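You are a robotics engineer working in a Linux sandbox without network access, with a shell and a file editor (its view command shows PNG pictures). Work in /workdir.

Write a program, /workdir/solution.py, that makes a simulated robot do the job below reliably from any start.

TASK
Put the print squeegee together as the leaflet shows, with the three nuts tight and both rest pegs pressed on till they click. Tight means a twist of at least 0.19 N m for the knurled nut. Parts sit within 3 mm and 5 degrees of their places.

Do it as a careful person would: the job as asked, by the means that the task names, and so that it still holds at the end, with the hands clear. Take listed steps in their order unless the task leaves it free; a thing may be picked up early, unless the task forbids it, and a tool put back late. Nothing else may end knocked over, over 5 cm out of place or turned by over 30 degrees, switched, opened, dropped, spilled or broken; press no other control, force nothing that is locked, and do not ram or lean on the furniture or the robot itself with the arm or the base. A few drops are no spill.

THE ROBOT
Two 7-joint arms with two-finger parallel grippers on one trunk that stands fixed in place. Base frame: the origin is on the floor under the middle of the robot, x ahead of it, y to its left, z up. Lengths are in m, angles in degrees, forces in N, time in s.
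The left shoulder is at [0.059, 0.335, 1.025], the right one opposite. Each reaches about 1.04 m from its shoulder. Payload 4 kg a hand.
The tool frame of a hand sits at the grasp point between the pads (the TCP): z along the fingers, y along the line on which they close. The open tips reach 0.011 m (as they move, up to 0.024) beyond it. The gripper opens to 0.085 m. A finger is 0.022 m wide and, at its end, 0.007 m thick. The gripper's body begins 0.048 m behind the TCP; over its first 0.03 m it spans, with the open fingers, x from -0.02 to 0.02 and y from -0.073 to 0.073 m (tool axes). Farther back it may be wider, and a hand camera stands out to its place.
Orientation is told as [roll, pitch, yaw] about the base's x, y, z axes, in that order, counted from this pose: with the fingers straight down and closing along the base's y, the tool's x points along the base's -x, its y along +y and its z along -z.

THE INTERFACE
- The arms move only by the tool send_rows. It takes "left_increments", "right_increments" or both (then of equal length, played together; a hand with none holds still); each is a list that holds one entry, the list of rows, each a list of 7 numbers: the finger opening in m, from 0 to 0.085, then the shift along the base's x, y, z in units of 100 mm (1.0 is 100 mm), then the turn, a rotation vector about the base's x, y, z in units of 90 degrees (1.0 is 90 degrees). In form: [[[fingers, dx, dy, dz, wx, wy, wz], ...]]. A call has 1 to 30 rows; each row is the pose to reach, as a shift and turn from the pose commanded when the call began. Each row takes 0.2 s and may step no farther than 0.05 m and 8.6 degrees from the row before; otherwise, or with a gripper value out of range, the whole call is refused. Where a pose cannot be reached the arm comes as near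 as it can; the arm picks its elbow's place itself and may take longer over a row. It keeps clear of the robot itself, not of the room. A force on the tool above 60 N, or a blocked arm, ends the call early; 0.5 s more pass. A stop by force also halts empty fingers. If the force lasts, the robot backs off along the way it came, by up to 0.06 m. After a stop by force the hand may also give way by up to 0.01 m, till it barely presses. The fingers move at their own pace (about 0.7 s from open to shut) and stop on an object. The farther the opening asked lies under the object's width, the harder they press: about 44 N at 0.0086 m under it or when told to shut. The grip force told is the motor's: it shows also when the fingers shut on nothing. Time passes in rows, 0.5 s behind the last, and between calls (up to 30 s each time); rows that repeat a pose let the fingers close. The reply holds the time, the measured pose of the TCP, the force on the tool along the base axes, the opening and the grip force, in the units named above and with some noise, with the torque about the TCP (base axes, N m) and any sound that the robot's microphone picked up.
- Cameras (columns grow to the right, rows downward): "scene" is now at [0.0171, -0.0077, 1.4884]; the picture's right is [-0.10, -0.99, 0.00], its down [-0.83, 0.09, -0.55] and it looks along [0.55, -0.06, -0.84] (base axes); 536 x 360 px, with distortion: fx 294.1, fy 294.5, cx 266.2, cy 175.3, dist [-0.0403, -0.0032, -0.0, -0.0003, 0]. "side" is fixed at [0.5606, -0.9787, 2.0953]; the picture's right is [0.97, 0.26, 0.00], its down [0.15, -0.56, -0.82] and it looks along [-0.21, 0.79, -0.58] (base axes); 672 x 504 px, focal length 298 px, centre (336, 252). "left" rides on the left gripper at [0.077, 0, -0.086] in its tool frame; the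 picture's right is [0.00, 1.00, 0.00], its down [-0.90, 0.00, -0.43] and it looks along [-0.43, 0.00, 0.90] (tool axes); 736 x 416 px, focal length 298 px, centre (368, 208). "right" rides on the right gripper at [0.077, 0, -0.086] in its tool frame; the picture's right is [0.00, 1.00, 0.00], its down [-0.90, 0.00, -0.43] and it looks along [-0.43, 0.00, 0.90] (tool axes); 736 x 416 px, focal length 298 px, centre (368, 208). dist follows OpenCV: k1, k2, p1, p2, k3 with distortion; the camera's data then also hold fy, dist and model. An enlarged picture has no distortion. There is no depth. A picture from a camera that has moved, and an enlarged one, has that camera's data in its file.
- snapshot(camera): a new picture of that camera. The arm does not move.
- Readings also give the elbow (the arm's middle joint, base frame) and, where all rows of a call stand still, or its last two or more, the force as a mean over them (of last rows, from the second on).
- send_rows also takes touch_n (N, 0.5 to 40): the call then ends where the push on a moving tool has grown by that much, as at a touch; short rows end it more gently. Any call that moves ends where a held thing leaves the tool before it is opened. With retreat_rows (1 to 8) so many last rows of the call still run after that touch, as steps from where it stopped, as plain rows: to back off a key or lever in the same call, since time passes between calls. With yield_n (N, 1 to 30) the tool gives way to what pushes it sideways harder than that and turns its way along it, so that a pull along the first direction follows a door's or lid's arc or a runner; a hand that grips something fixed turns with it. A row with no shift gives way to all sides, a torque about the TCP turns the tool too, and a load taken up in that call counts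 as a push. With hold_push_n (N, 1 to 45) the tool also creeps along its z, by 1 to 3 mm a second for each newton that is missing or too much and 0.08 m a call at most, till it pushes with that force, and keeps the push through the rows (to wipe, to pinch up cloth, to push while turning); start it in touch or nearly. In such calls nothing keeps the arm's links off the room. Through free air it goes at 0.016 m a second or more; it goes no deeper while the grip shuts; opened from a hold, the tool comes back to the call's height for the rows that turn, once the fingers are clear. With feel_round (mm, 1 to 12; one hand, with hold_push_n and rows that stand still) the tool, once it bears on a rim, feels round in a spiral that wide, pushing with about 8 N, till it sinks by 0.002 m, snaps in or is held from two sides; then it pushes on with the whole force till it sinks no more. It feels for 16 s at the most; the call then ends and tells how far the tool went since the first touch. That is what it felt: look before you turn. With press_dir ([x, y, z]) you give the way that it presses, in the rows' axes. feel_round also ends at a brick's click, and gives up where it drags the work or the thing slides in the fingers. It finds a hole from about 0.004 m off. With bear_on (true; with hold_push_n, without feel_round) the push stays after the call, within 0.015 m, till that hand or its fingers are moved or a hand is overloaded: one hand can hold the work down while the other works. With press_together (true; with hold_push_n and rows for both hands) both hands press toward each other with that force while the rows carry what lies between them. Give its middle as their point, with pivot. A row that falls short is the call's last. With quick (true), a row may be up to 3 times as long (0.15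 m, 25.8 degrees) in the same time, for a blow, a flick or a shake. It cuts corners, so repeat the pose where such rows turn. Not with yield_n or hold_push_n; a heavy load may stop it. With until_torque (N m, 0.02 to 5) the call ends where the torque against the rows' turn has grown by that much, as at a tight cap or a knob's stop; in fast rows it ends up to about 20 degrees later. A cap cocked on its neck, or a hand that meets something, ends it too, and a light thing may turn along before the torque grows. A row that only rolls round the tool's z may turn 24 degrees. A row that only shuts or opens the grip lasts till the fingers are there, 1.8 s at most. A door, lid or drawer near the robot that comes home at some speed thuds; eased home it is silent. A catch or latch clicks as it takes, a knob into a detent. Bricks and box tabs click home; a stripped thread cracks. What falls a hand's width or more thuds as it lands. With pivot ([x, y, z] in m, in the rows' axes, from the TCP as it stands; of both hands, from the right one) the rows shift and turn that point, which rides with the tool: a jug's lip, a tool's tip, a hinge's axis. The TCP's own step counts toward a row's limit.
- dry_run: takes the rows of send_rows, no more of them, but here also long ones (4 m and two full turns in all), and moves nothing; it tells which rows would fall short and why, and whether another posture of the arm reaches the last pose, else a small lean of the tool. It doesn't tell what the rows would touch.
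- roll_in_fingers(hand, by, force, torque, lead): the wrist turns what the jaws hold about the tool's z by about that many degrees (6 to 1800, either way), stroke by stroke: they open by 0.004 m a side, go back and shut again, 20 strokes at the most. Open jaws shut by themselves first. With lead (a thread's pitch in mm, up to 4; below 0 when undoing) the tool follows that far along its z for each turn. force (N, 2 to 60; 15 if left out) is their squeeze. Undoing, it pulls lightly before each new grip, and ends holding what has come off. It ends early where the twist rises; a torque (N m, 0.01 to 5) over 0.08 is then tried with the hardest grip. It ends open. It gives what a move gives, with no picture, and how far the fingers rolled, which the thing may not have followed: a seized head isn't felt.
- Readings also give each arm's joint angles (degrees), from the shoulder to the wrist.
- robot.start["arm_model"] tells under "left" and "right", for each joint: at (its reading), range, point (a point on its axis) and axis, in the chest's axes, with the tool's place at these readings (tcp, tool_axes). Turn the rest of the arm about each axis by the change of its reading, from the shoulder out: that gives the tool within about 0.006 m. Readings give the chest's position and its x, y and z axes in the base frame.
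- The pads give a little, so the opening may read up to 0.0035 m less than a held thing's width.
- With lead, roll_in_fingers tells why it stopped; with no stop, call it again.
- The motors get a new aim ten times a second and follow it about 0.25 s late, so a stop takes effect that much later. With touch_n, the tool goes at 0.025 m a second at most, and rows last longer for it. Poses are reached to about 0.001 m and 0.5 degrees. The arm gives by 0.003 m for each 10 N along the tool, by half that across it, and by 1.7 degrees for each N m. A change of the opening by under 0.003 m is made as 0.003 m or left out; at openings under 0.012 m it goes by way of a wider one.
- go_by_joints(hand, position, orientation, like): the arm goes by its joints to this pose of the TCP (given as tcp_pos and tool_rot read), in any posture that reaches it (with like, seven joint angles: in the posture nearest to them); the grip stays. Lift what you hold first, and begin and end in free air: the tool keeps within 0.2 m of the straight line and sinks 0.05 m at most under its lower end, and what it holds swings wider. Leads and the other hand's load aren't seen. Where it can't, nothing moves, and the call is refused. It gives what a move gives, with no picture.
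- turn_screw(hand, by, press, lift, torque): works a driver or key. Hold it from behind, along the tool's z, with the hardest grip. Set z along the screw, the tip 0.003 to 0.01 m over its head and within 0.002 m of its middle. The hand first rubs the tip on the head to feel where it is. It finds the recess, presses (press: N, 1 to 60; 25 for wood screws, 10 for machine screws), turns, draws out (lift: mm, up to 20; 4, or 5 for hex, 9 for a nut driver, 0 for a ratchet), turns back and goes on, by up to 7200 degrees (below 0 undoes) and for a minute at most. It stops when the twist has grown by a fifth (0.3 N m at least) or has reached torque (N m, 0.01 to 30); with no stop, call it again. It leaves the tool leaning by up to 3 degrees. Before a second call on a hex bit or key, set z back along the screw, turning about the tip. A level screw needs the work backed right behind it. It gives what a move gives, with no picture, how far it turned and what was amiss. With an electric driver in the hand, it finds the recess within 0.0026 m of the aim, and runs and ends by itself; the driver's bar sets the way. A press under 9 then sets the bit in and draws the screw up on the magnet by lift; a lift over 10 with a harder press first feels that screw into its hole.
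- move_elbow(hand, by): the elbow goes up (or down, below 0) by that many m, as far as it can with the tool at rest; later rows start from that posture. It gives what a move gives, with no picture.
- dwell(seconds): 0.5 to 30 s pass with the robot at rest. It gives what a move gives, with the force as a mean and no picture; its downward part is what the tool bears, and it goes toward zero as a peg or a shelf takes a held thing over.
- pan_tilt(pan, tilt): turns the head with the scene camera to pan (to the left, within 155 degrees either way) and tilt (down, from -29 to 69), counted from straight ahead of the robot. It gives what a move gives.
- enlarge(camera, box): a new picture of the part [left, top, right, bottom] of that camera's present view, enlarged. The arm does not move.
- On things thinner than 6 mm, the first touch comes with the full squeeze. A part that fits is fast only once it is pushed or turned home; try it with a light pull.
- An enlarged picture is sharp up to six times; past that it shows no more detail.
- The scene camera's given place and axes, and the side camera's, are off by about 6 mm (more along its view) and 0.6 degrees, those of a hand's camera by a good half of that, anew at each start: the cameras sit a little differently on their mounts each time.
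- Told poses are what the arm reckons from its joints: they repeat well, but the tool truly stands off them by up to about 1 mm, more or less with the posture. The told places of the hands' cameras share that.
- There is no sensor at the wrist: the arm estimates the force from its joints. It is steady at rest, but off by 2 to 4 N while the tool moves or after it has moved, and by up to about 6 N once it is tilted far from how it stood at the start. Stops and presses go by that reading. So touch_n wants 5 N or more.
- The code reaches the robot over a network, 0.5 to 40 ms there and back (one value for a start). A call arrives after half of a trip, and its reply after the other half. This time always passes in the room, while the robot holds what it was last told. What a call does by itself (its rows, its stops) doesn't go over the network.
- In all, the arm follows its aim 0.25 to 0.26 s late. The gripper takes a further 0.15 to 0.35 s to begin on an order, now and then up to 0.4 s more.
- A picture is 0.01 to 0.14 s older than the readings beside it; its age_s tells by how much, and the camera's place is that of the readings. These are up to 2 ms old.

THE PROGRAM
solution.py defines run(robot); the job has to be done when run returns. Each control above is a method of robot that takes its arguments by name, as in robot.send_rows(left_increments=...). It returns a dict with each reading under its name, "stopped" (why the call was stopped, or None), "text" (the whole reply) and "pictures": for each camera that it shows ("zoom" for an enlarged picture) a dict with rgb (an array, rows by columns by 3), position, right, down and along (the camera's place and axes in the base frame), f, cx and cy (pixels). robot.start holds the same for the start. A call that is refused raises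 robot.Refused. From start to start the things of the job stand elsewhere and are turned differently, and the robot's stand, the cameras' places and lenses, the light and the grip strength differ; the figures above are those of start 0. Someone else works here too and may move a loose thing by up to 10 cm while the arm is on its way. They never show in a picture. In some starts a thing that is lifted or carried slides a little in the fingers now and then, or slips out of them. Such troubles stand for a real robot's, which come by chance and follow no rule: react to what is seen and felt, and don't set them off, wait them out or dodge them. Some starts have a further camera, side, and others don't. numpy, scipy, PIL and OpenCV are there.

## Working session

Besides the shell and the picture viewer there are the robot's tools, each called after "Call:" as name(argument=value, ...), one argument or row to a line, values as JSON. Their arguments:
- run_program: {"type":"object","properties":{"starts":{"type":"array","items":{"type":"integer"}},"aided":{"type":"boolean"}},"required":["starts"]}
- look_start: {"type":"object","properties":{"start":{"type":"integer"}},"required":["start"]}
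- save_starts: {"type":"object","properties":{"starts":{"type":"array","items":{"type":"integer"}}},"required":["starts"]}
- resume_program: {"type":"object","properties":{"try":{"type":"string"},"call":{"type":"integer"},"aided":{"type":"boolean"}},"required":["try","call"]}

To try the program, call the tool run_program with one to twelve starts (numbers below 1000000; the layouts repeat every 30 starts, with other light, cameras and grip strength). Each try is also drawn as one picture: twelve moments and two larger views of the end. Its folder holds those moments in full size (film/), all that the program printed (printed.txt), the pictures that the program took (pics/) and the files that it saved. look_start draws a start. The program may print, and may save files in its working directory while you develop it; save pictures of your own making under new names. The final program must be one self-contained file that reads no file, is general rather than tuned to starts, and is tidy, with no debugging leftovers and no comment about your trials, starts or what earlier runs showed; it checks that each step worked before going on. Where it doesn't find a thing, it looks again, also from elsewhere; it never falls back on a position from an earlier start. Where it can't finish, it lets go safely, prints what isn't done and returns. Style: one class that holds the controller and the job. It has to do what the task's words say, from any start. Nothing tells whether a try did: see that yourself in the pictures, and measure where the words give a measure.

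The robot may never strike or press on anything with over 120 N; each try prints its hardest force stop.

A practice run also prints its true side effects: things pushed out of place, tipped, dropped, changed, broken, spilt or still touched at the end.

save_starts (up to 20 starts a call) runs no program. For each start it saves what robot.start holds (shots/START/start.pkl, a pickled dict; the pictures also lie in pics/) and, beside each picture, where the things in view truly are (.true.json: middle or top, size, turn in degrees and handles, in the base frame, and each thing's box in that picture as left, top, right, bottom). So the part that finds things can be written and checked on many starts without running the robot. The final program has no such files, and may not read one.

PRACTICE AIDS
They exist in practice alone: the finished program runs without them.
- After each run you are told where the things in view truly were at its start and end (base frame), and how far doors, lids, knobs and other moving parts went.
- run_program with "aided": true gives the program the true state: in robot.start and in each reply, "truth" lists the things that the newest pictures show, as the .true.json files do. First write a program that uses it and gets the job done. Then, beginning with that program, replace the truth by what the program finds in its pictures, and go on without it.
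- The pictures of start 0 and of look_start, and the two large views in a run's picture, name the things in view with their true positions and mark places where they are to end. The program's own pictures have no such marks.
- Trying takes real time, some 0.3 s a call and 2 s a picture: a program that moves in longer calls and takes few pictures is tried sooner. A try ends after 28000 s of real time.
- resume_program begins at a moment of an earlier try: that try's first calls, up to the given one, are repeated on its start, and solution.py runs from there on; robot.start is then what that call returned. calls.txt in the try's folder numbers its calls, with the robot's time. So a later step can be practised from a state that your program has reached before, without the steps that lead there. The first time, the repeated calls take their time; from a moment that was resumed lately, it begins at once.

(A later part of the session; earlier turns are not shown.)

View /workdir/pics/m.png

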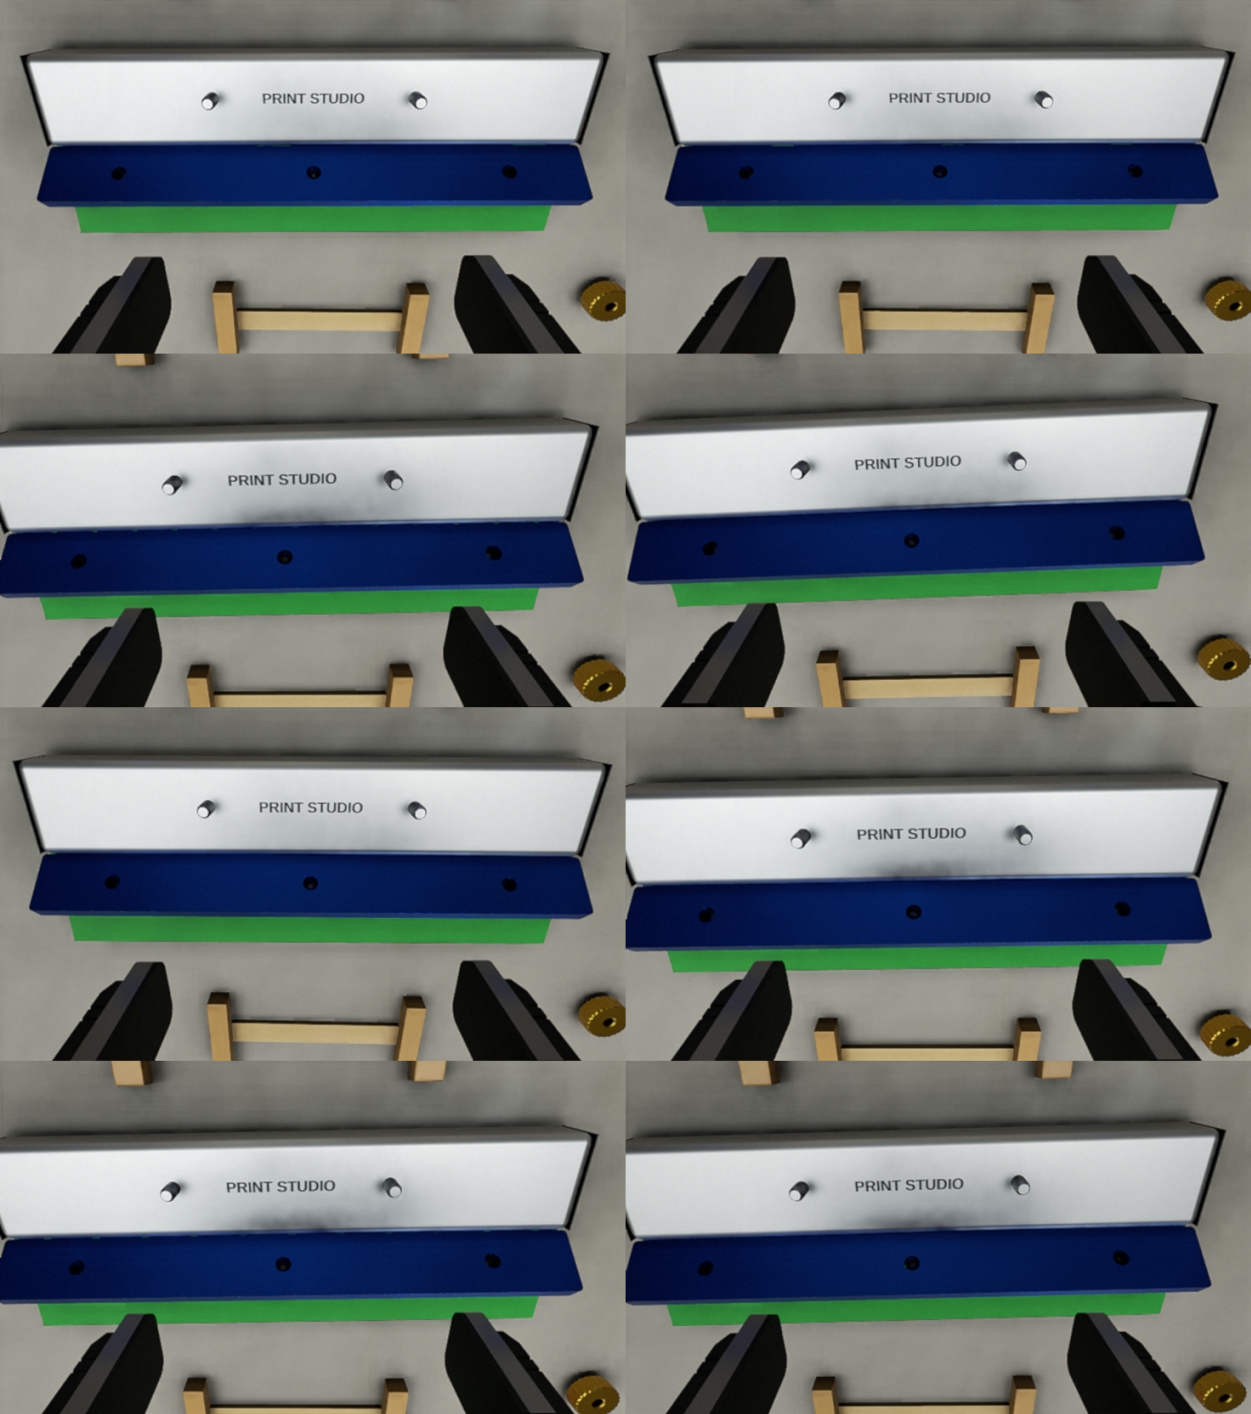

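```bash
cd /workdir && md5sum solution.py dev/clean_042.py && wc -l src/*.py && ls runs | tail -15 && cat src/5_handle.py
```

```text
411e51dc18ef3772990a54c38db3d6f1  solution.py
411e51dc18ef3772990a54c38db3d6f1  dev/clean_042.py
   149 src/0_head.py
   186 src/1_motion.py
   271 src/2_vision.py
   161 src/3_plan.py
   297 src/4_find.py
   291 src/5_handle.py
   230 src/6_round.py
   207 src/7_fit.py
   134 src/8_job.py
  1926 total
041_start69
041_start70
041_start71
041_start72
041_start73
042_start20
042_start21
042_start22
042_start23
042_start24
042_start25
042_start26
042_start27
042_start28
042_start29
    # ---------------------------------------------------------------- taking and putting

    def width_of(self, name, hold=FINGERS_DOWN):
        """How wide a part is between the jaws, if it lies in the tool frame at this pose."""
        kind = kind_of(name)
        if kind == "handle":
            return TUBE_Y[1] - (PLATES["bar"].y[0] if "bar" in self.fitted else TUBE_Y[0])
        if kind in PLATES:
            return np.ptp(PLATES[kind].y)
        return SHAPES[kind][-1][1] if abs(hold[1, 2]) > 0.7 else 2 * SHAPES[kind][1][0]

    def grip(self, name, point, yaw, tilt, depth):
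        """Pose of a hand whose pads bear on a part round this point, with their lowest edge that far below it."""
        sin, cos = np.sin(np.radians(abs(tilt))), np.cos(np.radians(tilt))
        across = min(FINGER_WIDTH, depth / max(sin, 1e-6))
        behind = (2 * depth - across * sin) / (2 * cos)
        middle = (np.sign(tilt) * (across - FINGER_WIDTH) / 2, 0, self.tip_reach(self.width_of(name)) - behind)
        return stance(point, yaw, tilt) @ frame(np.negative(middle))

    def tips(self, opening):
        return corners((-FINGER_WIDTH / 2, FINGER_WIDTH / 2), (-opening / 2, opening / 2), [self.tip_reach(opening)])

    def room_at(self, pose, opening, without=()):
        """How clear of other things the hand is at this pose and just above it."""
        body, obstacles = self.hand_points(opening), self.obstacles(without)
        return min(self.clearance(place(raised(pose, height), body), obstacles) for height in (0, 30, 60))

    def height_of(self, pose, opening):
        """How far above the table the hand's lowest point is."""
        return place(pose, self.hand_points(opening))[:, 2].min() - self.table

    def look_past(self, hand, points):
        """A picture of these points in which the part in the hand is marked as hiding them."""
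        view = self.look(hand, points)
        if self.held[hand]:
            self.hide(view, self.pose(hand) @ self.held[hand].pose, [self.extent(self.held[hand].name, 1)])
        return view

    def measure(self, view, name, span):
        """Measures the handle or a plate in a close view. Tells whether it was found within the span."""
        pose, outline, freedom = self.parts[name], self.outline_of(name), FREEDOM[name]
        if name == "handle":
            view = self.covered(view, set(PLATES) - {held.name for held in self.held.values() if held}, 1)
        guesses = [pose, self.search(view, outline, pose, span, 4)]
        if name in self.handled & set(PLATES):
            freedom = FREEDOM["dropped"]
            guesses += [self.search(view, outline, raised(pose, height) @ nudge((0, 0, 0, roll, 0, 0)), span, 2, 1.5)
                        for height, roll in itertools.product((-8, 0, 8), (-15, 0, 15))]
        found, match = max((self.fit([view], outline, guess, freedom) for guess in guesses), key=lambda fit: fit[1])
        self.note("inspect", name, match, view, found, pose)
        if match > 0.6:
            self.parts[name] = found
        return match > 0.6

    def inspect(self, hand, name, near, span=12, focus=None):
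        """Measures the handle or a plate from close above the pose at which the hand is to work. Returns the view."""
        pose = self.parts[name]
        marks = self.outline_of(name)(place(inverse(pose) @ raised(near, 60) @ self.mount[hand], (0, 0, 0)))[:, :3]
        if focus is not None:
            marks = np.vstack([marks, np.repeat(focus, len(marks) // 4, axis=0)])
        self.travel(hand, self.viewpoint(hand, near, place(pose, marks), (45, 70, 100)))
        view = self.look_past(hand, place(pose, self.extent(name, span + 4)))
        self.require(self.measure(view, name, span), f"the {name} is not where it was seen")
        return view

    def look_again(self, hand, name):
        """Measures a standing nut or peg from right above it. Returns how far it is from where it was thought."""
        pose, outline = self.parts[name], self.outline_of(name)
        view = self.look(hand, place(pose, self.extent(name, 10)))
        found, match = self.fit([view], outline, self.search(view, outline, pose, 5, 0), (4, 4, 0, 0, 0, 0))
        self.note("inspect", name, match, view, found, pose)
        self.require(match > 0.55, f"the {name} is not where it was seen")
        self.parts[name] = found
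        return found[:3, 3] - pose[:3, 3]

    def pick(self, hand, name, tool, spare):
        """Takes a part with the hand at this pose and lifts it a little."""
        width, is_round = self.width_of(name, inverse(tool) @ self.parts[name]), kind_of(name) in SHAPES
        self.jaws[hand] = width + spare
        self.travel(hand, raised(tool, 20))
        self.settle(hand, raised(tool, 20))
        if is_round and lean(tool @ FINGERS_DOWN) < 1 and lean(self.parts[name]) < 1:
            tool = frame(self.look_again(hand, name)) @ tool
            self.settle(hand, raised(tool, 20))
        if self.lower_to(hand, tool[2, 3], pace=3) > (4.5 if is_round else 2):
            self.give_up_on(hand, tool, f"the fingers met something over the {name}")
        if abs(self.set_jaws(hand, 0) - width + 1) > 3.5:
            self.set_jaws(hand, max(self.opening(hand), width) + 8)
            raise RuntimeError(f"the fingers missed the {name}")
        self.note("gripped", name, self.opening(hand), self.now[hand + "_finger_force"])
        self.held[hand] = SimpleNamespace(name=name, width=width, pose=inverse(self.pose(hand)) @ self.parts[name])
        self.handled.add(name)
        self.lift(hand, 25)
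        self.check_hold(hand)

    def grips_still(self, hand):
        if self.held[hand] and abs(self.opening(hand) - self.held[hand].width + 1) > 3.5:
            self.held[hand] = None
        return self.held[hand] is not None

    def check_hold(self, hand):
        name = self.held[hand].name
        self.require(self.grips_still(hand), f"the {name} slipped out of the fingers")

    def measure_hold(self, hand):
        """Measures how the held part lies in the fingers."""
        self.check_hold(hand)
        held = self.held[hand]
        pose, outline = self.pose(hand) @ held.pose, self.outline_of(held.name)
        view = self.look(hand, place(pose, self.extent(held.name, 10)))
        freedom, to_jaws = (5, 2, 3, 0.5, 3, 1), np.eye(4)
        if held.name not in PLATES:
            freedom, to_jaws = (4, 2, 3, 0.5, 5, 0), frame(yaw=heading(inverse(held.pose)))
        fits = []
        for x, z in itertools.product((0, 5, -5), (0, 5)):
            slid = self.pose(hand) @ frame((x, 0, z)) @ held.pose @ to_jaws
            fits.append(self.fit([view], outline, slid, freedom, (4, 3, 2, 1, 0.7, 0.7)))
            if fits[-1][1] > 0.9:
                break
        found, match = max(fits, key=lambda fit: fit[1])
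        self.note("hold", held.name, match, view, found, pose @ to_jaws)
        self.require(match > 0.6, f"the {held.name} has shifted in the fingers")
        held.pose = inverse(self.pose(hand)) @ found @ inverse(to_jaws)

    def set_down(self, hand, target):
        """Sets the held part down at this pose, and lets go once it bears on something."""
        tool = target @ inverse(self.held[hand].pose)
        self.travel(hand, raised(tool, 20))
        self.settle(hand, raised(tool, 12))
        gap = self.lower_to(hand, tool[2, 3] - 9, 6, 1.5) - 9
        self.note("set down", gap)
        self.check_hold(hand)
        self.release(hand)

    def touch_down(self, hand, tool):
        """Sets the shut fingertips on what they meet at this pose. Returns how far above the pose that is."""
        self.jaws[hand] = 0
        self.travel(hand, raised(tool, 20))
        self.settle(hand, raised(tool, 20))
        return self.lower_to(hand, tool[2, 3] - 6, 6) - 6

    def press_on(self, hand, point, yaw, forces):
        """Presses on a point with the shut fingertips. Returns how far above the point they came to rest."""
        tool = stance(point + (0, 0, self.tip_reach(0)), yaw)
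        self.touch_down(hand, tool)
        for force in forces:
            reply = self.send(hand, [((0, 0, 0), (0, 0, 0))] * 8, hold_push_n=force, yield_n=2)
            self.note("pressed", self.pose(hand)[2, 3] - tool[2, 3], self.now[hand + "_ft_force"], reply.get("heard"))
        gap = self.pose(hand)[2, 3] - tool[2, 3]
        self.lift(hand, 35)
        return gap

    def release(self, hand, spare=8):
        held = self.held[hand]
        self.parts[held.name] = self.pose(hand) @ held.pose
        self.set_jaws(hand, held.width + spare)
        self.held[hand] = None
        self.lift(hand, 30)

    # ---------------------------------------------------------------- the rubber and the bar

    def plan_plate(self, name):
        """The hand, its pose on the plate and the plate's pose on the handle that strain the arm least; or None."""
        plate, width, options = PLATES[name], self.width_of(name), []
        for hand, yaw, tilt, offset, depth, turn in itertools.product(
                HANDS, (0, 180), range(-24, 33, 8), range(-65, 66, 10), (plate.thick - 1.2, 4.2),
                (0, 180) if name == "bar" else (0,)):
            grip = frame((0, np.mean(plate.y), 0), yaw) @ self.grip(name, (-offset, 0, 0), 0, tilt, depth)
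            seat = frame((0, 0, TUBE_TOP + depth + 1), turn)
            poses = (self.parts[name] @ grip, self.parts["handle"] @ seat @ grip)
            strain = max(self.strain(hand, raised(pose, height)) for pose in poses for height in (0, 60))
            swing = abs(self.arm_shape(hand, poses[0])[2] - self.arm_shape(hand, poses[1])[2])
            cost = 3 * max(strain + 8, 0) + abs(tilt) - tilt / 3 + abs(offset - 15) / 2 + swing / 15 - 20 * depth
            if strain < 8:
                options.append((cost, hand, grip, seat, poses))
        for _, hand, grip, seat, poses in sorted(options, key=lambda option: option[0]):
            if self.height_of(poses[0], width) > 0 and self.room_at(poses[0], width + PLATE_SPARE, (name,)) > 1.5:
                if self.room_at(poses[1], width + 8, (name, "handle")) > 3:
                    return hand, grip, seat
        return None

    def look_over(self, name):
        """Measures a plate that has been let go, and with it the handle if the plate lies on it."""
        pose = self.parts[name]
        middle = place(pose, (0, np.mean(PLATES[name].y), 0))
        options = []
        for hand, turn, tilt in itertools.product(HANDS, range(0, 360, 90), (0, 15, -15, 30)):
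            near = stance(middle, bearing(pose[:3, 0]) + turn, tilt)
            way = norm(self.pose(hand)[:3, 3] - middle) / 50
            options.append((self.effort(hand, near) + abs(tilt) + 15 * (turn % 180 == 0) + way, hand, near))
        _, hand, near = min(options, key=lambda option: option[0])
        self.use(hand)
        self.jaws[hand] = WIDE_OPEN
        view = self.inspect(hand, name, raised(near, 40), 16)
        if norm((self.parts[name] - self.parts["handle"])[:2, 3]) < 15:
            self.measure(view, "handle", 6)

    def drag_clear(self, name):
        """Draws a plate that the fingers can't get round off what it leans on, or away from what it lies against."""
        pose, plate, obstacles = self.parts[name], PLATES[name], self.obstacles((name,))
        ahead = frame(yaw=bearing(pose[:3, 0]))[:3, 1] * DRAG
        body = place(pose, self.skin(self.plate_box(name), 8))
        ways = sorted((ahead, -ahead), key=lambda way: -way @ pose[:3, 2] * 5 * (lean(pose) > 8)
                      - self.clearance(body + way, obstacles))
        way, options = ways[self.drags % 3 == 2], []
        self.drags += 1
        edges = place(pose, [(0, y, 0) for y in plate.y])
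        spot = edges[edges[:, 2].argmax()] if lean(pose) > 8 else edges.mean(0)
        for hand, x, yaw in itertools.product(HANDS, (0, -22, 22, -45, 45), range(0, 360, 90)):
            tool = stance(spot + x * pose[:3, 0] + (0, 0, self.tip_reach(0)), bearing(way) + yaw)
            room = min(self.room_at(frame(share * way) @ tool, 0, (name,)) for share in (0, 0.5, 1))
            options.append((self.effort(hand, tool) + abs(x) / 3 - 10 * min(room, 5), hand, tool))
        cost, hand, tool = min(options, key=lambda option: option[0])
        self.require(cost < np.inf, f"no hand reaches the {name}")
        self.note("DRAG", name, hand, way, lean(pose))
        self.use(hand)
        self.touch_down(hand, tool)
        self.send(hand, [(way * i / 10, (0, 0, 0)) for i in range(1, 11)], hold_push_n=8)
        self.lift(hand, 40)

    def lay_plate(self, name, hand, grip, seat):
        """Takes the plate, lowers it till the studs are well into its holes, and lets it slide down them."""
        self.note("plan", name, hand, p6(grip @ FINGERS_DOWN))
        self.use(hand)
        self.jaws[hand] = WIDE_OPEN
        self.inspect(hand, name, self.parts[name] @ grip)
        self.pick(hand, name, self.parts[name] @ grip, PLATE_SPARE)
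        self.measure_hold(hand)

        def lowest():
            """The hand's pose with the holes over the studs and the fingertips just clear of the tube's top."""
            tool = self.parts["handle"] @ seat @ inverse(self.held[hand].pose)
            tips = place(tool, self.tips(self.width_of(name)))
            return raised(tool, self.parts["handle"][2, 3] + TUBE_TOP + 1 - tips[:, 2].min())

        for _ in range(4):
            self.inspect(hand, "handle", lowest())
            self.travel(hand, raised(lowest(), 14))
            self.measure_hold(hand)
            tool = lowest()
            self.settle(hand, raised(tool, 12))
            self.note("aim", difference(self.pose(hand), raised(tool, 12)))
            self.lower_to(hand, tool[2, 3], pace=1.5)
            self.check_hold(hand)
            underside = (self.pose(hand) @ self.held[hand].pose)[2, 3] - PLATES[name].thick
            self.note("in by", self.parts["handle"][2, 3] + STUD_TOP - underside)
            if underside < self.parts["handle"][2, 3] + STUD_TOP - 2.8:
                self.release(hand)
                self.parts[name] = self.parts["handle"] @ frame((0, 0, PLATES[name].seat), heading(seat))
                return
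            self.lift(hand, 20)
        raise RuntimeError(f"the {name} does not go over the studs")

    def heights_on_studs(self, name):
        """How far above its seat the plate is at the two outer studs; None if it isn't on them."""
        pose = inverse(self.parts["handle"]) @ self.parts[name]
        holes = place(pose, [(x, 0, 0) for x in STUDS[::2]])[::1 if pose[0, 0] > 0 else -1]
        gaps = holes - [(x, 0, PLATES[name].seat) for x in STUDS[::2]]
        on_them = np.abs(gaps[:, :2]).max() < 4 and holes[:, 2].max() < STUD_TOP + PLATES[name].thick - 2
        return gaps[:, 2] if on_them and (name == "bar" or pose[0, 0] > 0) else None

    def press_plate(self, name, x):
        """Presses the plate down beside the stud at x."""
        point = place(self.parts["handle"], (x / 2, -4, PLATES[name].seat))
        yaws = heading(self.parts["handle"]) + np.arange(0, 360, 90)
        hand, yaw = min(itertools.product(HANDS, yaws), key=lambda way: self.strain(way[0], stance(point, way[1])))
        self.use(hand)
        self.press_on(hand, point, yaw, [15])

    def fit_plate(self, name):
        if name in self.handled:
            self.look_over(name)
        if name not in self.handled or self.heights_on_studs(name) is None:
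            plan = self.plan_plate(name)
            if plan is None:
                self.drag_clear(name)
                raise RuntimeError(f"the fingers had no room round the {name}")
            self.lay_plate(name, *plan)
            self.look_over(name)
        for _ in range(3):
            heights = self.heights_on_studs(name)
            self.note("seat", heights)
            self.require(heights is not None, f"the {name} is not on the studs")
            if heights.max() < 2.5:
                self.fitted.add(name)
                del self.parts[name]
                return
            self.press_plate(name, STUDS[::2][heights.argmax()])
            self.look_over(name)
        raise RuntimeError(f"the {name} sticks on the studs")
```

```bash
cd /workdir && cat src/0_head.py src/8_job.py
```

```text
"""Puts the print squeegee together: rubber, clamp bar, three knurled nuts, two rest pegs.

Lengths are in mm and angles in degrees. A pose is a 4 x 4 matrix in the base frame.
The handle, the rubber and the bar have their x along the row of studs or holes, with the
middle one at the origin, and their y toward the handle's tube. Their z counts from the table
(handle) or from the top face (rubber, bar). A nut's or peg's z is its axis, from the open end.
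"""
import itertools
from functools import lru_cache, partial
from types import SimpleNamespace

import cv2
import numpy as np
from scipy.optimize import least_squares
from scipy.spatial.transform import Rotation

HANDS = ("left", "right")
SIDE = {"left": 1, "right": -1}
FINGERS_DOWN = np.diag([-1.0, 1.0, -1.0, 1.0])
WIDE_OPEN = 85.0
FINGER_WIDTH = 22.0
UPPER_ARM, FOREARM, WRIST_BEHIND_TCP = 421.0, 314.0, 309.0
WRIST_MIDDLE = 40.0  # what the last joint reads where the wrist's roll counts as zero
PARKED_JOINTS = [-30.0, 16.0, -10.0, 103.0, 3.0, 61.0, 134.0]
EASY_REACH = 707.0  # from the shoulder, on the level, with the fingers straight down

HALF_LENGTH = 125.0
STUDS = (-90.0, 0.0, 90.0)
PINS = (-45.0, 45.0)
PIN_Y = 38.0
POSTS = {"nut": [(x, 0.0) for x in STUDS], "peg": [(x, PIN_Y) for x in PINS]}
FLANGE_Y, TUBE_Y = (-15.0, 16.0), (16.0, 57.0)
FLANGE_TOP, TUBE_TOP, STUD_TOP, PIN_TOP = 8.0, 24.0, 30.0, 34.0
REST_TOP, CROSS_PIECES = 12.0, ((-66, -54), (54, 66))
BORE_RADIUS = 3.8
PLATES = {
    "rubber": SimpleNamespace(y=(-36.0, 14.0), thick=9.0, hole=3.5, seat=17.0),
    "bar": SimpleNamespace(y=(-14.0, 14.0), thick=7.0, hole=3.3, seat=24.0),
}
# Round parts, as (radius, height) pairs.
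SHAPES = {
    "nut": ((7.7, 0.0), (12.1, 4.0), (12.1, 13.6), (11.75, 14.0)),
    "peg": ((8.3, 0.0), (9.0, 0.7), (9.0, 21.0), (6.0, 24.0)),
}
STANDING_GRIP = {"nut": 10.5, "peg": 17.0}  # fingertips below the top
TURNED_GAP = {"nut": 0.5, "peg": 3.0}  # under the fingertips, when a turned part meets the table
PLATE_SPARE, ROUND_SPARE, TIGHT_SPARE = 14.0, 11.0, 6.0  # how much wider than a part the jaws open
TURNING_TILTS = (54, -36)  # of the hand, before and after it turns a part by a right angle
SEATS = {"nut": PLATES["bar"].seat, "peg": TUBE_TOP}
# How far the handle or a plate may be off along and about its own axes; a plate seen from afar is level or dropped.
FREEDOM = {
    "handle": (8, 8, 1.5, 0.01, 0.1, 4),
    "rubber": (8, 8, 6, 0.5, 2, 4),
    "bar": (8, 8, 6, 0.5, 2, 4),
    "level": (8, 8, 10, 0.1, 0.1, 3),
    "dropped": (10, 10, 12, 12, 6, 4),
}
# Things that stay where they are, as boxes in their own frames.
FIXTURES = {
    "rest of rubber": [(x, (-41, 19), (0, REST_TOP)) for x in CROSS_PIECES] + [((-54, 54), (-19, -3), (0, 2))],
    "rest of bar": [(x, (-22, 22), (0, REST_TOP)) for x in CROSS_PIECES] + [((-54, 54), (-8, 8), (0, 2))],
    "place for handle": [((-HALF_LENGTH, HALF_LENGTH), (PLATES["rubber"].y[0], TUBE_Y[1]), (-30, -12))],
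    "leaflet": [((-216, 216), (-6, 120), (0, 288))],
    "turning hand": [((-r, r), (-r, r), z) for r, z in ((30, (0, 40)), (55, (40, 70)), (75, (70, 100)),
                                                        (102, (100, 200)), (60, (200, 450)))],
}
DRAG = 28.0
LEAFLET_LEAN = 20.0
WORK_AREA = ((180, 1050), (-480, 450))
MAP_CELL = 4.0
PITCH = 1.0
TIGHT_TORQUE, FIRM_TORQUE = 0.24, 0.4  # N m: the least that counts as tight, and the most that is asked for
ROUND_AREA = {"nut": 490, "peg": 560}  # as the head's camera sees them, in square mm
# Range of hue, least saturation and least brightness, against the table's grey.
COLOURS = {
    "rubber": [(95, 165, 0.14, 0)],
    "bar": [(200, 250, 0.42, 0)],
    "peg": [(335, 16, 0.42, 0)],
    "nut": [(28, 64, 0.48, 0), (50, 75, 0.17, 1.25)],  # brass, and the glare on it
}


def frame(position=(0, 0, 0), yaw=0.0, tilt=0.0):
    pose = np.eye(4)
    pose[:3, :3] = Rotation.from_euler("yz", [tilt, yaw], degrees=True).as_matrix()
    pose[:3, 3] = position
    return pose


def stance(position, yaw, tilt=0.0):
    """Pose of a hand whose jaws close level; a positive tilt raises its camera."""
    return frame(position, yaw, tilt) @ FINGERS_DOWN


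def nudge(change):
    """Pose from a shift and a rotation vector, six numbers in all."""
    pose = frame(change[:3])
    pose[:3, :3] = Rotation.from_rotvec(change[3:], degrees=True).as_matrix()
    return pose


def difference(start, goal):
    """Shift and rotation vector, in the base's axes, from one pose to another."""
    turn = Rotation.from_matrix(goal[:3, :3] @ start[:3, :3].T)
    return goal[:3, 3] - start[:3, 3], turn.as_rotvec(degrees=True)


def place(pose, points):
    return np.asarray(points, float) @ pose[:3, :3].T + pose[:3, 3]


def raised(pose, height):
    return frame((0, 0, height)) @ pose


def bearing(vector):
    return float(np.degrees(np.arctan2(vector[1], vector[0])))


def heading(pose):
    return bearing((pose[1, 1], -pose[0, 1]))


def lean(pose):
    return float(np.degrees(np.arccos(np.clip(pose[2, 2], -1, 1))))


def steady(pose):
    """Whether a round part at this pose stands on an end or lies on its side."""
    return abs((lean(pose) + 45) % 90 - 45) < 6


def corners(xs, ys, zs):
    return np.array(list(itertools.product(xs, ys, zs)), float)


def grown(points, margin):
    """Corners of the box round these points, made wider and longer by a margin."""
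    return corners(*zip(points.min(0) - (margin, margin, 0), points.max(0) + (margin, margin, 0)))


def kind_of(name):
    return name.split()[0]


FOOTPRINT = corners((-HALF_LENGTH, HALF_LENGTH), (PLATES["rubber"].y[0], TUBE_Y[1]), (0, TUBE_TOP))
inverse, norm = np.linalg.inv, np.linalg.norm


    # ---------------------------------------------------------------- the job

    def reach_needed(self, handle):
        """How far from the nearer shoulder the farthest stud or pin of a handle at this pose is."""
        posts = place(handle, [(x, y, 0) for kind in POSTS for x, y in POSTS[kind]])[:, :2]
        return np.min([norm(posts - self.shoulder[hand][:2], axis=1) for hand in HANDS], axis=0).max()

    def has_headroom(self, handle):
        """Whether a hand can turn over each stud of a handle at this pose without meeting the leaflet."""
        if "leaflet" not in self.parts:
            return True
        sweep = np.vstack([self.ring((x, 0, z), 102, 24)[:, :3] for x in STUDS for z in (125, 220)])
        leaflet = self.as_obstacles(self.parts["leaflet"], self.part_boxes("leaflet"))
        return self.clearance(place(handle, sweep), leaflet) > 5

    def places_for_handle(self, reach):
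        """Poses for the handle, free but for nuts and pegs, that need no more than this reach; the nearest first."""
        handle, body = self.parts["handle"], self.skin(FOOTPRINT, 10)
        obstacles = self.obstacles(["handle"] + self.loose(*SHAPES))
        moves = corners(np.arange(-240, 121, 10), np.arange(-200, 201, 10), (0, -10, 10, -20, 20))
        for x, y, yaw in moves[np.argsort(norm(moves * (1, 1, 2), axis=1))]:
            pose = frame((x, y, 0)) @ handle @ frame(yaw=yaw)
            if self.reach_needed(pose) < reach and self.on_map(self.bare, place(pose, body)).min() > 5:
                if self.clearance(place(pose, body), obstacles) > 8 and self.has_headroom(pose):
                    yield pose

    def plan_handle(self):
        """A better place for the handle, and the hand and the grip that take it there."""
        width, depth = self.width_of("handle"), 6 if self.fitted else 13
        for reach in (EASY_REACH - 9, EASY_REACH - 2):
            places = list(itertools.islice(self.places_for_handle(reach), 40))
            for target in sorted(places, key=lambda pose: len(self.in_the_way(pose))):
                options, gone = [], ["handle"] + self.in_the_way(target)
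                for hand, x, yaw, tilt in itertools.product(HANDS, (-22, 22), (0, 180), (0, -12, 12, 24)):
                    grip = self.grip("handle", (x, TUBE_Y[1] - width / 2, TUBE_TOP), yaw, tilt, depth)
                    tools = (self.parts["handle"] @ grip, target @ grip)
                    cost = sum(self.effort(hand, tool) for tool in tools) + abs(tilt)
                    if cost < np.inf and min(self.room_at(tool, width + 12, gone) for tool in tools) > 2:
                        options.append((cost, target, hand, grip))
                if options:
                    return min(options, key=lambda option: option[0])[1:]
        raise RuntimeError("there is no better place for the handle")

    def plate_lies_on_handle(self):
        footprint = self.as_obstacles(self.parts["handle"], [FOOTPRINT])
        return any(self.clearance(place(self.parts[name], self.skin(self.plate_box(name), 12)), footprint) < 12
                   for name in self.loose(*PLATES) if name in self.handled)

    def draw_handle_near(self):
        """Moves the handle if it lies where the hands can't work on all of it."""
        if self.reach_needed(self.parts["handle"]) < EASY_REACH and self.has_headroom(self.parts["handle"]):
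            return
        target, hand, grip = self.plan_handle()
        self.note("draw handle", hand, p6(self.parts["handle"]), p6(target))
        self.parts["place for handle"] = target
        for name in self.in_the_way(target):
            self.shift(name)
        self.use(hand)
        self.jaws[hand] = WIDE_OPEN
        self.inspect(hand, "handle", self.parts["handle"] @ grip)
        self.pick(hand, "handle", self.parts["handle"] @ grip, 12)
        self.set_down(hand, target)
        self.inspect(hand, "handle", target @ grip)
        del self.parts["place for handle"]

    def let_go(self):
        """Lifts both hands off the work, and puts back whatever they hold."""
        for hand in HANDS:
            if self.table is not None and self.pose(hand)[2, 3] < self.table + 90:
                self.lift(hand, 30)
                self.unwind(hand)
        for hand in HANDS:
            if self.grips_still(hand):
                self.attempt(partial(self.set_down, hand, self.parts[self.held[hand].name]))
            if self.grips_still(hand):
                self.lower_to(hand, self.table, 6, 4)
                self.release(hand)
        for hand in sorted(HANDS, key=lambda hand: self.pose(hand)[2, 2], reverse=True):
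            self.park(hand)
            self.parts.pop("turning hand", None)

    @staticmethod
    def attempt(action):
        """Tells whether the action went through; prints what kept it from that."""
        try:
            action()
        except Exception as trouble:
            print("Setback:", trouble)
            NOTE("SETBACK", type(trouble).__name__.replace("RuntimeError", "") + str(trouble), [f.name for f in traceback.extract_tb(trouble.__traceback__)][1:-1])
            return False
        return True

    def work_at(self, step, action):
        """Does one step of the leaflet; after a setback, looks round afresh and tries again."""
        def again():
            self.let_go()
            self.survey()

        for tries in range(12):
            if tries and not self.attempt(again):
                continue
            if self.attempt(action):
                self.done.add(step)
                self.unreached.clear()
                return True
        return False

    def fit_part(self, step):
        if not self.plate_lies_on_handle():
            self.draw_handle_near()
        for name in self.in_the_way(self.parts["handle"]) if step == "rubber" else ():
            self.shift(name)
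        if step in PLATES:
            self.fit_plate(step)
        else:
            {"nut": self.fit_nut, "peg": self.fit_peg}[step[0]](step[1])

    def run(self):
        steps = [*PLATES, *((kind, x) for kind in POSTS for x, _ in POSTS[kind])]
        if any(self.attempt(self.prepare) for _ in range(4)):
            for step in steps:
                self.note("STEP", step if step in PLATES else list(step))
                if not self.work_at(step, partial(self.fit_part, step)):
                    break
        for _ in range(3):
            if self.attempt(self.let_go):
                break
        missing = [step if step in PLATES else f"{step[0]} at {step[1]:+.0f} mm"
                   for step in steps if step not in self.done]
        print("Not done: " + ", ".join(missing) if missing else "The squeegee is put together.")


def run(robot):
    SqueegeeJob(robot).run()
```

```bash
cd /workdir && cat src/1_motion.py; cat dev/mk.sh dev/full.py dev/e11.py; ls dev; cat runs/042_start24/printed.txt | head -40
```

```text
class SqueegeeJob:
    def __init__(self, robot):
        self.robot = robot
        self.now = dict(robot.start)
        self.jaws = {hand: WIDE_OPEN for hand in HANDS}
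        self.lens = dict(robot.start["pictures"])
        self.mount = {hand: inverse(self.pose(hand)) @ self.told_camera(self.lens[hand]) for hand in HANDS}
        self.mount_error = {camera: np.eye(4) for camera in self.lens}
        self.shoulder = {
            hand: 1000 * (np.array(robot.start["arm_model"][hand]["point"][1]) @ np.array(robot.start["chest axes"])
                          + robot.start["chest position"])
            for hand in HANDS
        }
        self.held = {hand: None for hand in HANDS}
        self.table = self.bare = self.clutter = None
        self.parts = {}
        self.calibrated = set()
        self.drags = 0
        self.decoys = []
        self.unreached = []
        self.handled = set()
        self.fitted = set()
        self.done = set()

    # ---------------------------------------------------------------- moving

    @staticmethod
    def require(condition, trouble):
        if not condition:
            raise RuntimeError(trouble)

    def ask(self, control, **arguments):
        reply = getattr(self.robot, control)(**arguments)
        self.now.update(reply)
        return reply

    def pose(self, hand):
        pose = frame(1000 * np.array(self.now[hand + "_tcp_pos"]))
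        pose[:3, :3] = Rotation.from_euler("xyz", self.now[hand + "_tool_rot"], degrees=True).as_matrix()
        return pose @ FINGERS_DOWN

    def opening(self, hand):
        return 1000 * self.now[hand + "_gripper_width"]

    def rows(self, hand, steps):
        """Rows for a list of (shift, rotation vector) steps."""
        return {hand + "_increments": [[
            [self.jaws[hand] / 1000, *(float(v) / 100 for v in shift), *(float(v) / 90 for v in turn)]
            for shift, turn in steps
        ]]}

    def send(self, hand, steps, **options):
        return self.ask("send_rows", **self.rows(hand, steps), **options)

    def arm_joints(self, hand, pose):
        """Shoulder, elbow and wrist for a pose of the hand, with the elbow up and out."""
        shoulder, wrist = self.shoulder[hand], pose[:3, 3] - WRIST_BEHIND_TCP * pose[:3, 2]
        stretch = norm(wrist - shoulder)
        ahead = (wrist - shoulder) / stretch
        left = np.array([-ahead[1], ahead[0], 0]) / norm(ahead[:2])
        along = (UPPER_ARM ** 2 - FOREARM ** 2 + stretch ** 2) / (2 * stretch)
        aside = np.sqrt(max(UPPER_ARM ** 2 - along ** 2, 0))
        elbow = shoulder + along * ahead + aside * (0.6 * np.cross(ahead, left) + 0.8 * SIDE[hand] * left)
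        return shoulder, elbow, wrist

    def arm_shape(self, hand, pose):
        """The arm's stretch from shoulder to wrist, and the wrist's bend and roll."""
        shoulder, elbow, wrist = self.arm_joints(hand, pose)
        x, y, z = (wrist - elbow) @ pose[:3, :3] / norm(wrist - elbow)
        return norm(wrist - shoulder), np.degrees(np.arccos(z)), np.degrees(np.arctan2(y, x))

    def strain(self, hand, pose):
        """Above zero where the pose is out of the arm's comfortable reach; in mm or degrees."""
        stretch, bend, roll = self.arm_shape(hand, pose)
        height = (pose[2, 3] - WRIST_BEHIND_TCP * pose[2, 2] - self.shoulder[hand][2]) / stretch
        spread = min((UPPER_ARM ** 2 + stretch ** 2 - FOREARM ** 2) / (2 * UPPER_ARM * stretch), 1)
        steepness = np.degrees(np.arcsin(height) + np.arccos(spread))
        gaps = [difference(pose, missed) for other, missed in self.unreached if other == hand]
        misses = sum(norm(shift) < 45 and norm(turn) < 20 for shift, turn in gaps)
        limits = (stretch - 712, 285 - stretch, bend - 110, 20 - bend, abs(roll) - 168, steepness - 82)
        return max(limits) + 15 * misses ** 2

    def is_flipped(self, hand):
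        """Whether the wrist is bent the other way than it is when parked."""
        return self.now[hand + "_joint angles"][5] < 0

    def roll_needed(self, hand, goal):
        """By how much the wrist has to roll, between its stops, to get to this pose."""
        now, then = (self.arm_shape(hand, pose)[2] for pose in (self.pose(hand), goal))
        joint = SIDE[hand] * self.now[hand + "_joint angles"][6]
        overshoot = joint - (then - now) if self.is_flipped(hand) else joint + now - SIDE[hand] * WRIST_MIDDLE
        return then - now + 360 * round(overshoot / 360)

    @staticmethod
    def line(start, goal, pace, roll=0.0, turn_pace=7.5):
        """Evenly spaced poses up to the goal, turning the way round that comes nearest to this roll."""
        yaw = (heading(goal) - heading(start) - roll + 180) % 360 - 180 + roll
        shift = goal[:3, 3] - start[:3, 3]
        rest = difference(start, frame(yaw=-yaw) @ goal)[1]
        count = max(1, int(np.ceil(max(norm(shift) / pace, np.hypot(yaw, norm(rest) * 1.1) / turn_pace))))
        poses = []
        for share in np.arange(1, count + 1) / count:
            pose = frame(yaw=share * yaw) @ nudge(np.r_[0, 0, 0, share * rest]) @ start
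            pose[:3, 3] = start[:3, 3] + share * shift
            poses.append(pose)
        return poses

    def follow(self, hand, poses):
        """Plays the poses one to a row, as long as the hand keeps up. Tells whether it got near the last."""
        for first in range(0, len(poses), 20):
            before, some = poses[first - 1] if first else self.pose(hand), poses[first:first + 20]
            steps = [difference(before, pose) for pose in some]
            if first + 20 >= len(poses):
                steps.append(steps[-1])
            stopped = self.send(hand, steps)["stopped"]
            self.require(not stopped, f"the {hand} arm was stopped on its way: {stopped}")
            if not self.is_at(hand, some[-1], 4):
                return False
        return True

    def is_at(self, hand, pose, slack=1):
        shift, turn = difference(self.pose(hand), pose)
        return norm(shift) < 3 * slack and norm(turn) < 1.5 * slack

    def move(self, hand, goal, pace=30.0):
        return self.follow(hand, self.line(self.pose(hand), goal, pace, self.roll_needed(hand, goal)))

    def give_up_on(self, hand, pose, trouble):
        """Marks a pose of the hand as one to be avoided."""
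        self.note("SHORT", p6(pose @ FINGERS_DOWN), np.array(self.arm_shape(hand, pose)), self.now[hand + "_joint angles"], p6(self.pose(hand) @ FINGERS_DOWN))
        self.unreached.append((hand, pose))
        raise RuntimeError(trouble)

    def settle(self, hand, goal):
        """Brings the hand as near to the goal as the arm's steps of 1 mm and 0.5 degrees allow."""
        for _ in range(4):
            shift, turn = difference(self.pose(hand), goal)
            if norm(shift) > 30 or norm(turn) > 7:
                self.move(hand, goal)
                continue
            shift = np.where(np.abs(shift) > 0.55, np.round(shift), 0)
            turn = np.where(np.abs(turn) > 0.3, np.round(2 * turn) / 2, 0)
            if not shift.any() and not turn.any():
                break
            count = int(norm(shift) // 8) + 1
            self.send(hand, [(shift * min(i / count, 1), turn * min(i / count, 1)) for i in range(1, count + 2)])
        if not self.is_at(hand, goal):
            self.give_up_on(hand, goal, f"the {hand} arm does not reach its aim")

    def lift(self, hand, height, pace=12.0, **options):
        """Goes straight up, or down if the height is below zero."""
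        count = int(np.clip(np.ceil(abs(height) / pace), 1, 29))
        steps = [((0, 0, height * min(i / count, 1)), (0, 0, 0)) for i in range(1, count + 2)]
        return self.send(hand, steps, **options)

    def lower_to(self, hand, height, force=8.0, pace=2.0):
        """Sinks till the TCP is at that height or something stops it. Returns the height it is short by.

        The joints' friction can pass for a touch, so a stop counts only once a firmer try gets no farther.
        """
        for extra in (0, 3, 6, 9, 12):
            before = self.pose(hand)[2, 3]
            stopped = self.lift(hand, height - before, pace, touch_n=force + extra)["stopped"]
            now = self.pose(hand)[2, 3]
            if stopped: self.note("   touch", now - height, before - now, self.now[hand + "_ft_force"], [(k, self.now[k]) for k in self.now if "sound" in k or "hear" in k])
            if not stopped or now < height + 0.5 or (extra and before - now < 0.8):
                break
        return now - height

    def unwind(self, hand):
        """Rolls the wrist back from near its stop."""
        angle = self.now[hand + "_joint angles"][6]
        if abs(angle) > 110:
            by = SIDE[hand] * (angle - np.sign(angle) * 60)
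            self.send(hand, [((0, 0, 0), (0, 0, by * min(i / 8, 1))) for i in range(1, 10)])

    def set_jaws(self, hand, opening):
        self.jaws[hand] = float(np.clip(opening, 0, WIDE_OPEN))
        self.send(hand, [((0, 0, 0), (0, 0, 0))] * 2)
        return self.opening(hand)

    @staticmethod
    def tip_reach(opening):
        """How far the fingertips stand beyond the TCP at this opening."""
        return np.sqrt(57.5 ** 2 - (opening / 2 - 5.5) ** 2) - 33.1

#!/bin/bash
# mk.sh [experiment files]: builds solution.py
cd /workdir; if [ $# -gt 0 ]; then cat src/[0-9]*.py dev/tail.py "$@" > solution.py; else cat src/[0-9]*.py > solution.py; fi; python3 -m py_compile solution.py

def run(robot):
    job=SqueegeeJob(robot); job.attempt(job.prepare); job.note('STEP','rubber'); rng=np.random.default_rng(int(job.now['left_tcp_pos'][0]*1e5))
    D=lambda lo,hi:[(round(rng.uniform(-20,20)),round(rng.uniform(lo,hi)),round(rng.uniform(50,95)),round(rng.uniform(-6,6))) for _ in range(3)]
    drop_test(job,'rubber',D(-35,15)); job.note('STEP','bar')
    if 'rubber' in job.done: drop_test(job,'bar',D(-45,45))
    job.attempt(job.let_go); print(job.done)
ba1.py
base.py
chaos.py
clean.py
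clean_042.py
e1.py
e10.py
e11.py
e12.py
e13.py
e14.py
e2.py
e3.py
e4.py
e5.py
e6.py
e7.py
e8.py
e9.py
ev.sh
full.py
gauge.py
geo1.py
geo2.py
geo3.py
geo4.py
log.sh
mk.sh
mont.py
off.py
p1.py
p2.py
p3.py
p4.py
p5.py
p6.py
p7.py
path.py
rep.sh
strip.py
sub.py
t1.py
t2.py
t3.py
t4.py
t40.py
t5.py
t6.py
t7.py
t8.py
t9.py
tail.py
Setback: the left arm was stopped on its way: stopped in row 7 (left hand): the held thing left the tool; the commanded pose is now the measured one
Setback: the fingers had no room round the bar
Setback: the fingers had no room round the bar
Setback: the fingers had no room round the bar
Setback: the bar is not on the studs
Setback: the fingers had no room round the bar
Setback: the fingers had no room round the bar
Setback: the fingers had no room round the bar
Setback: the fingers had no room round the bar
Setback: the fingers had no room round the bar
Setback: the fingers had no room round the bar
Setback: the fingers had no room round the bar
Not done: bar, nut at -90 mm, nut at +0 mm, nut at +90 mm, peg at -45 mm, peg at +45 mm
```

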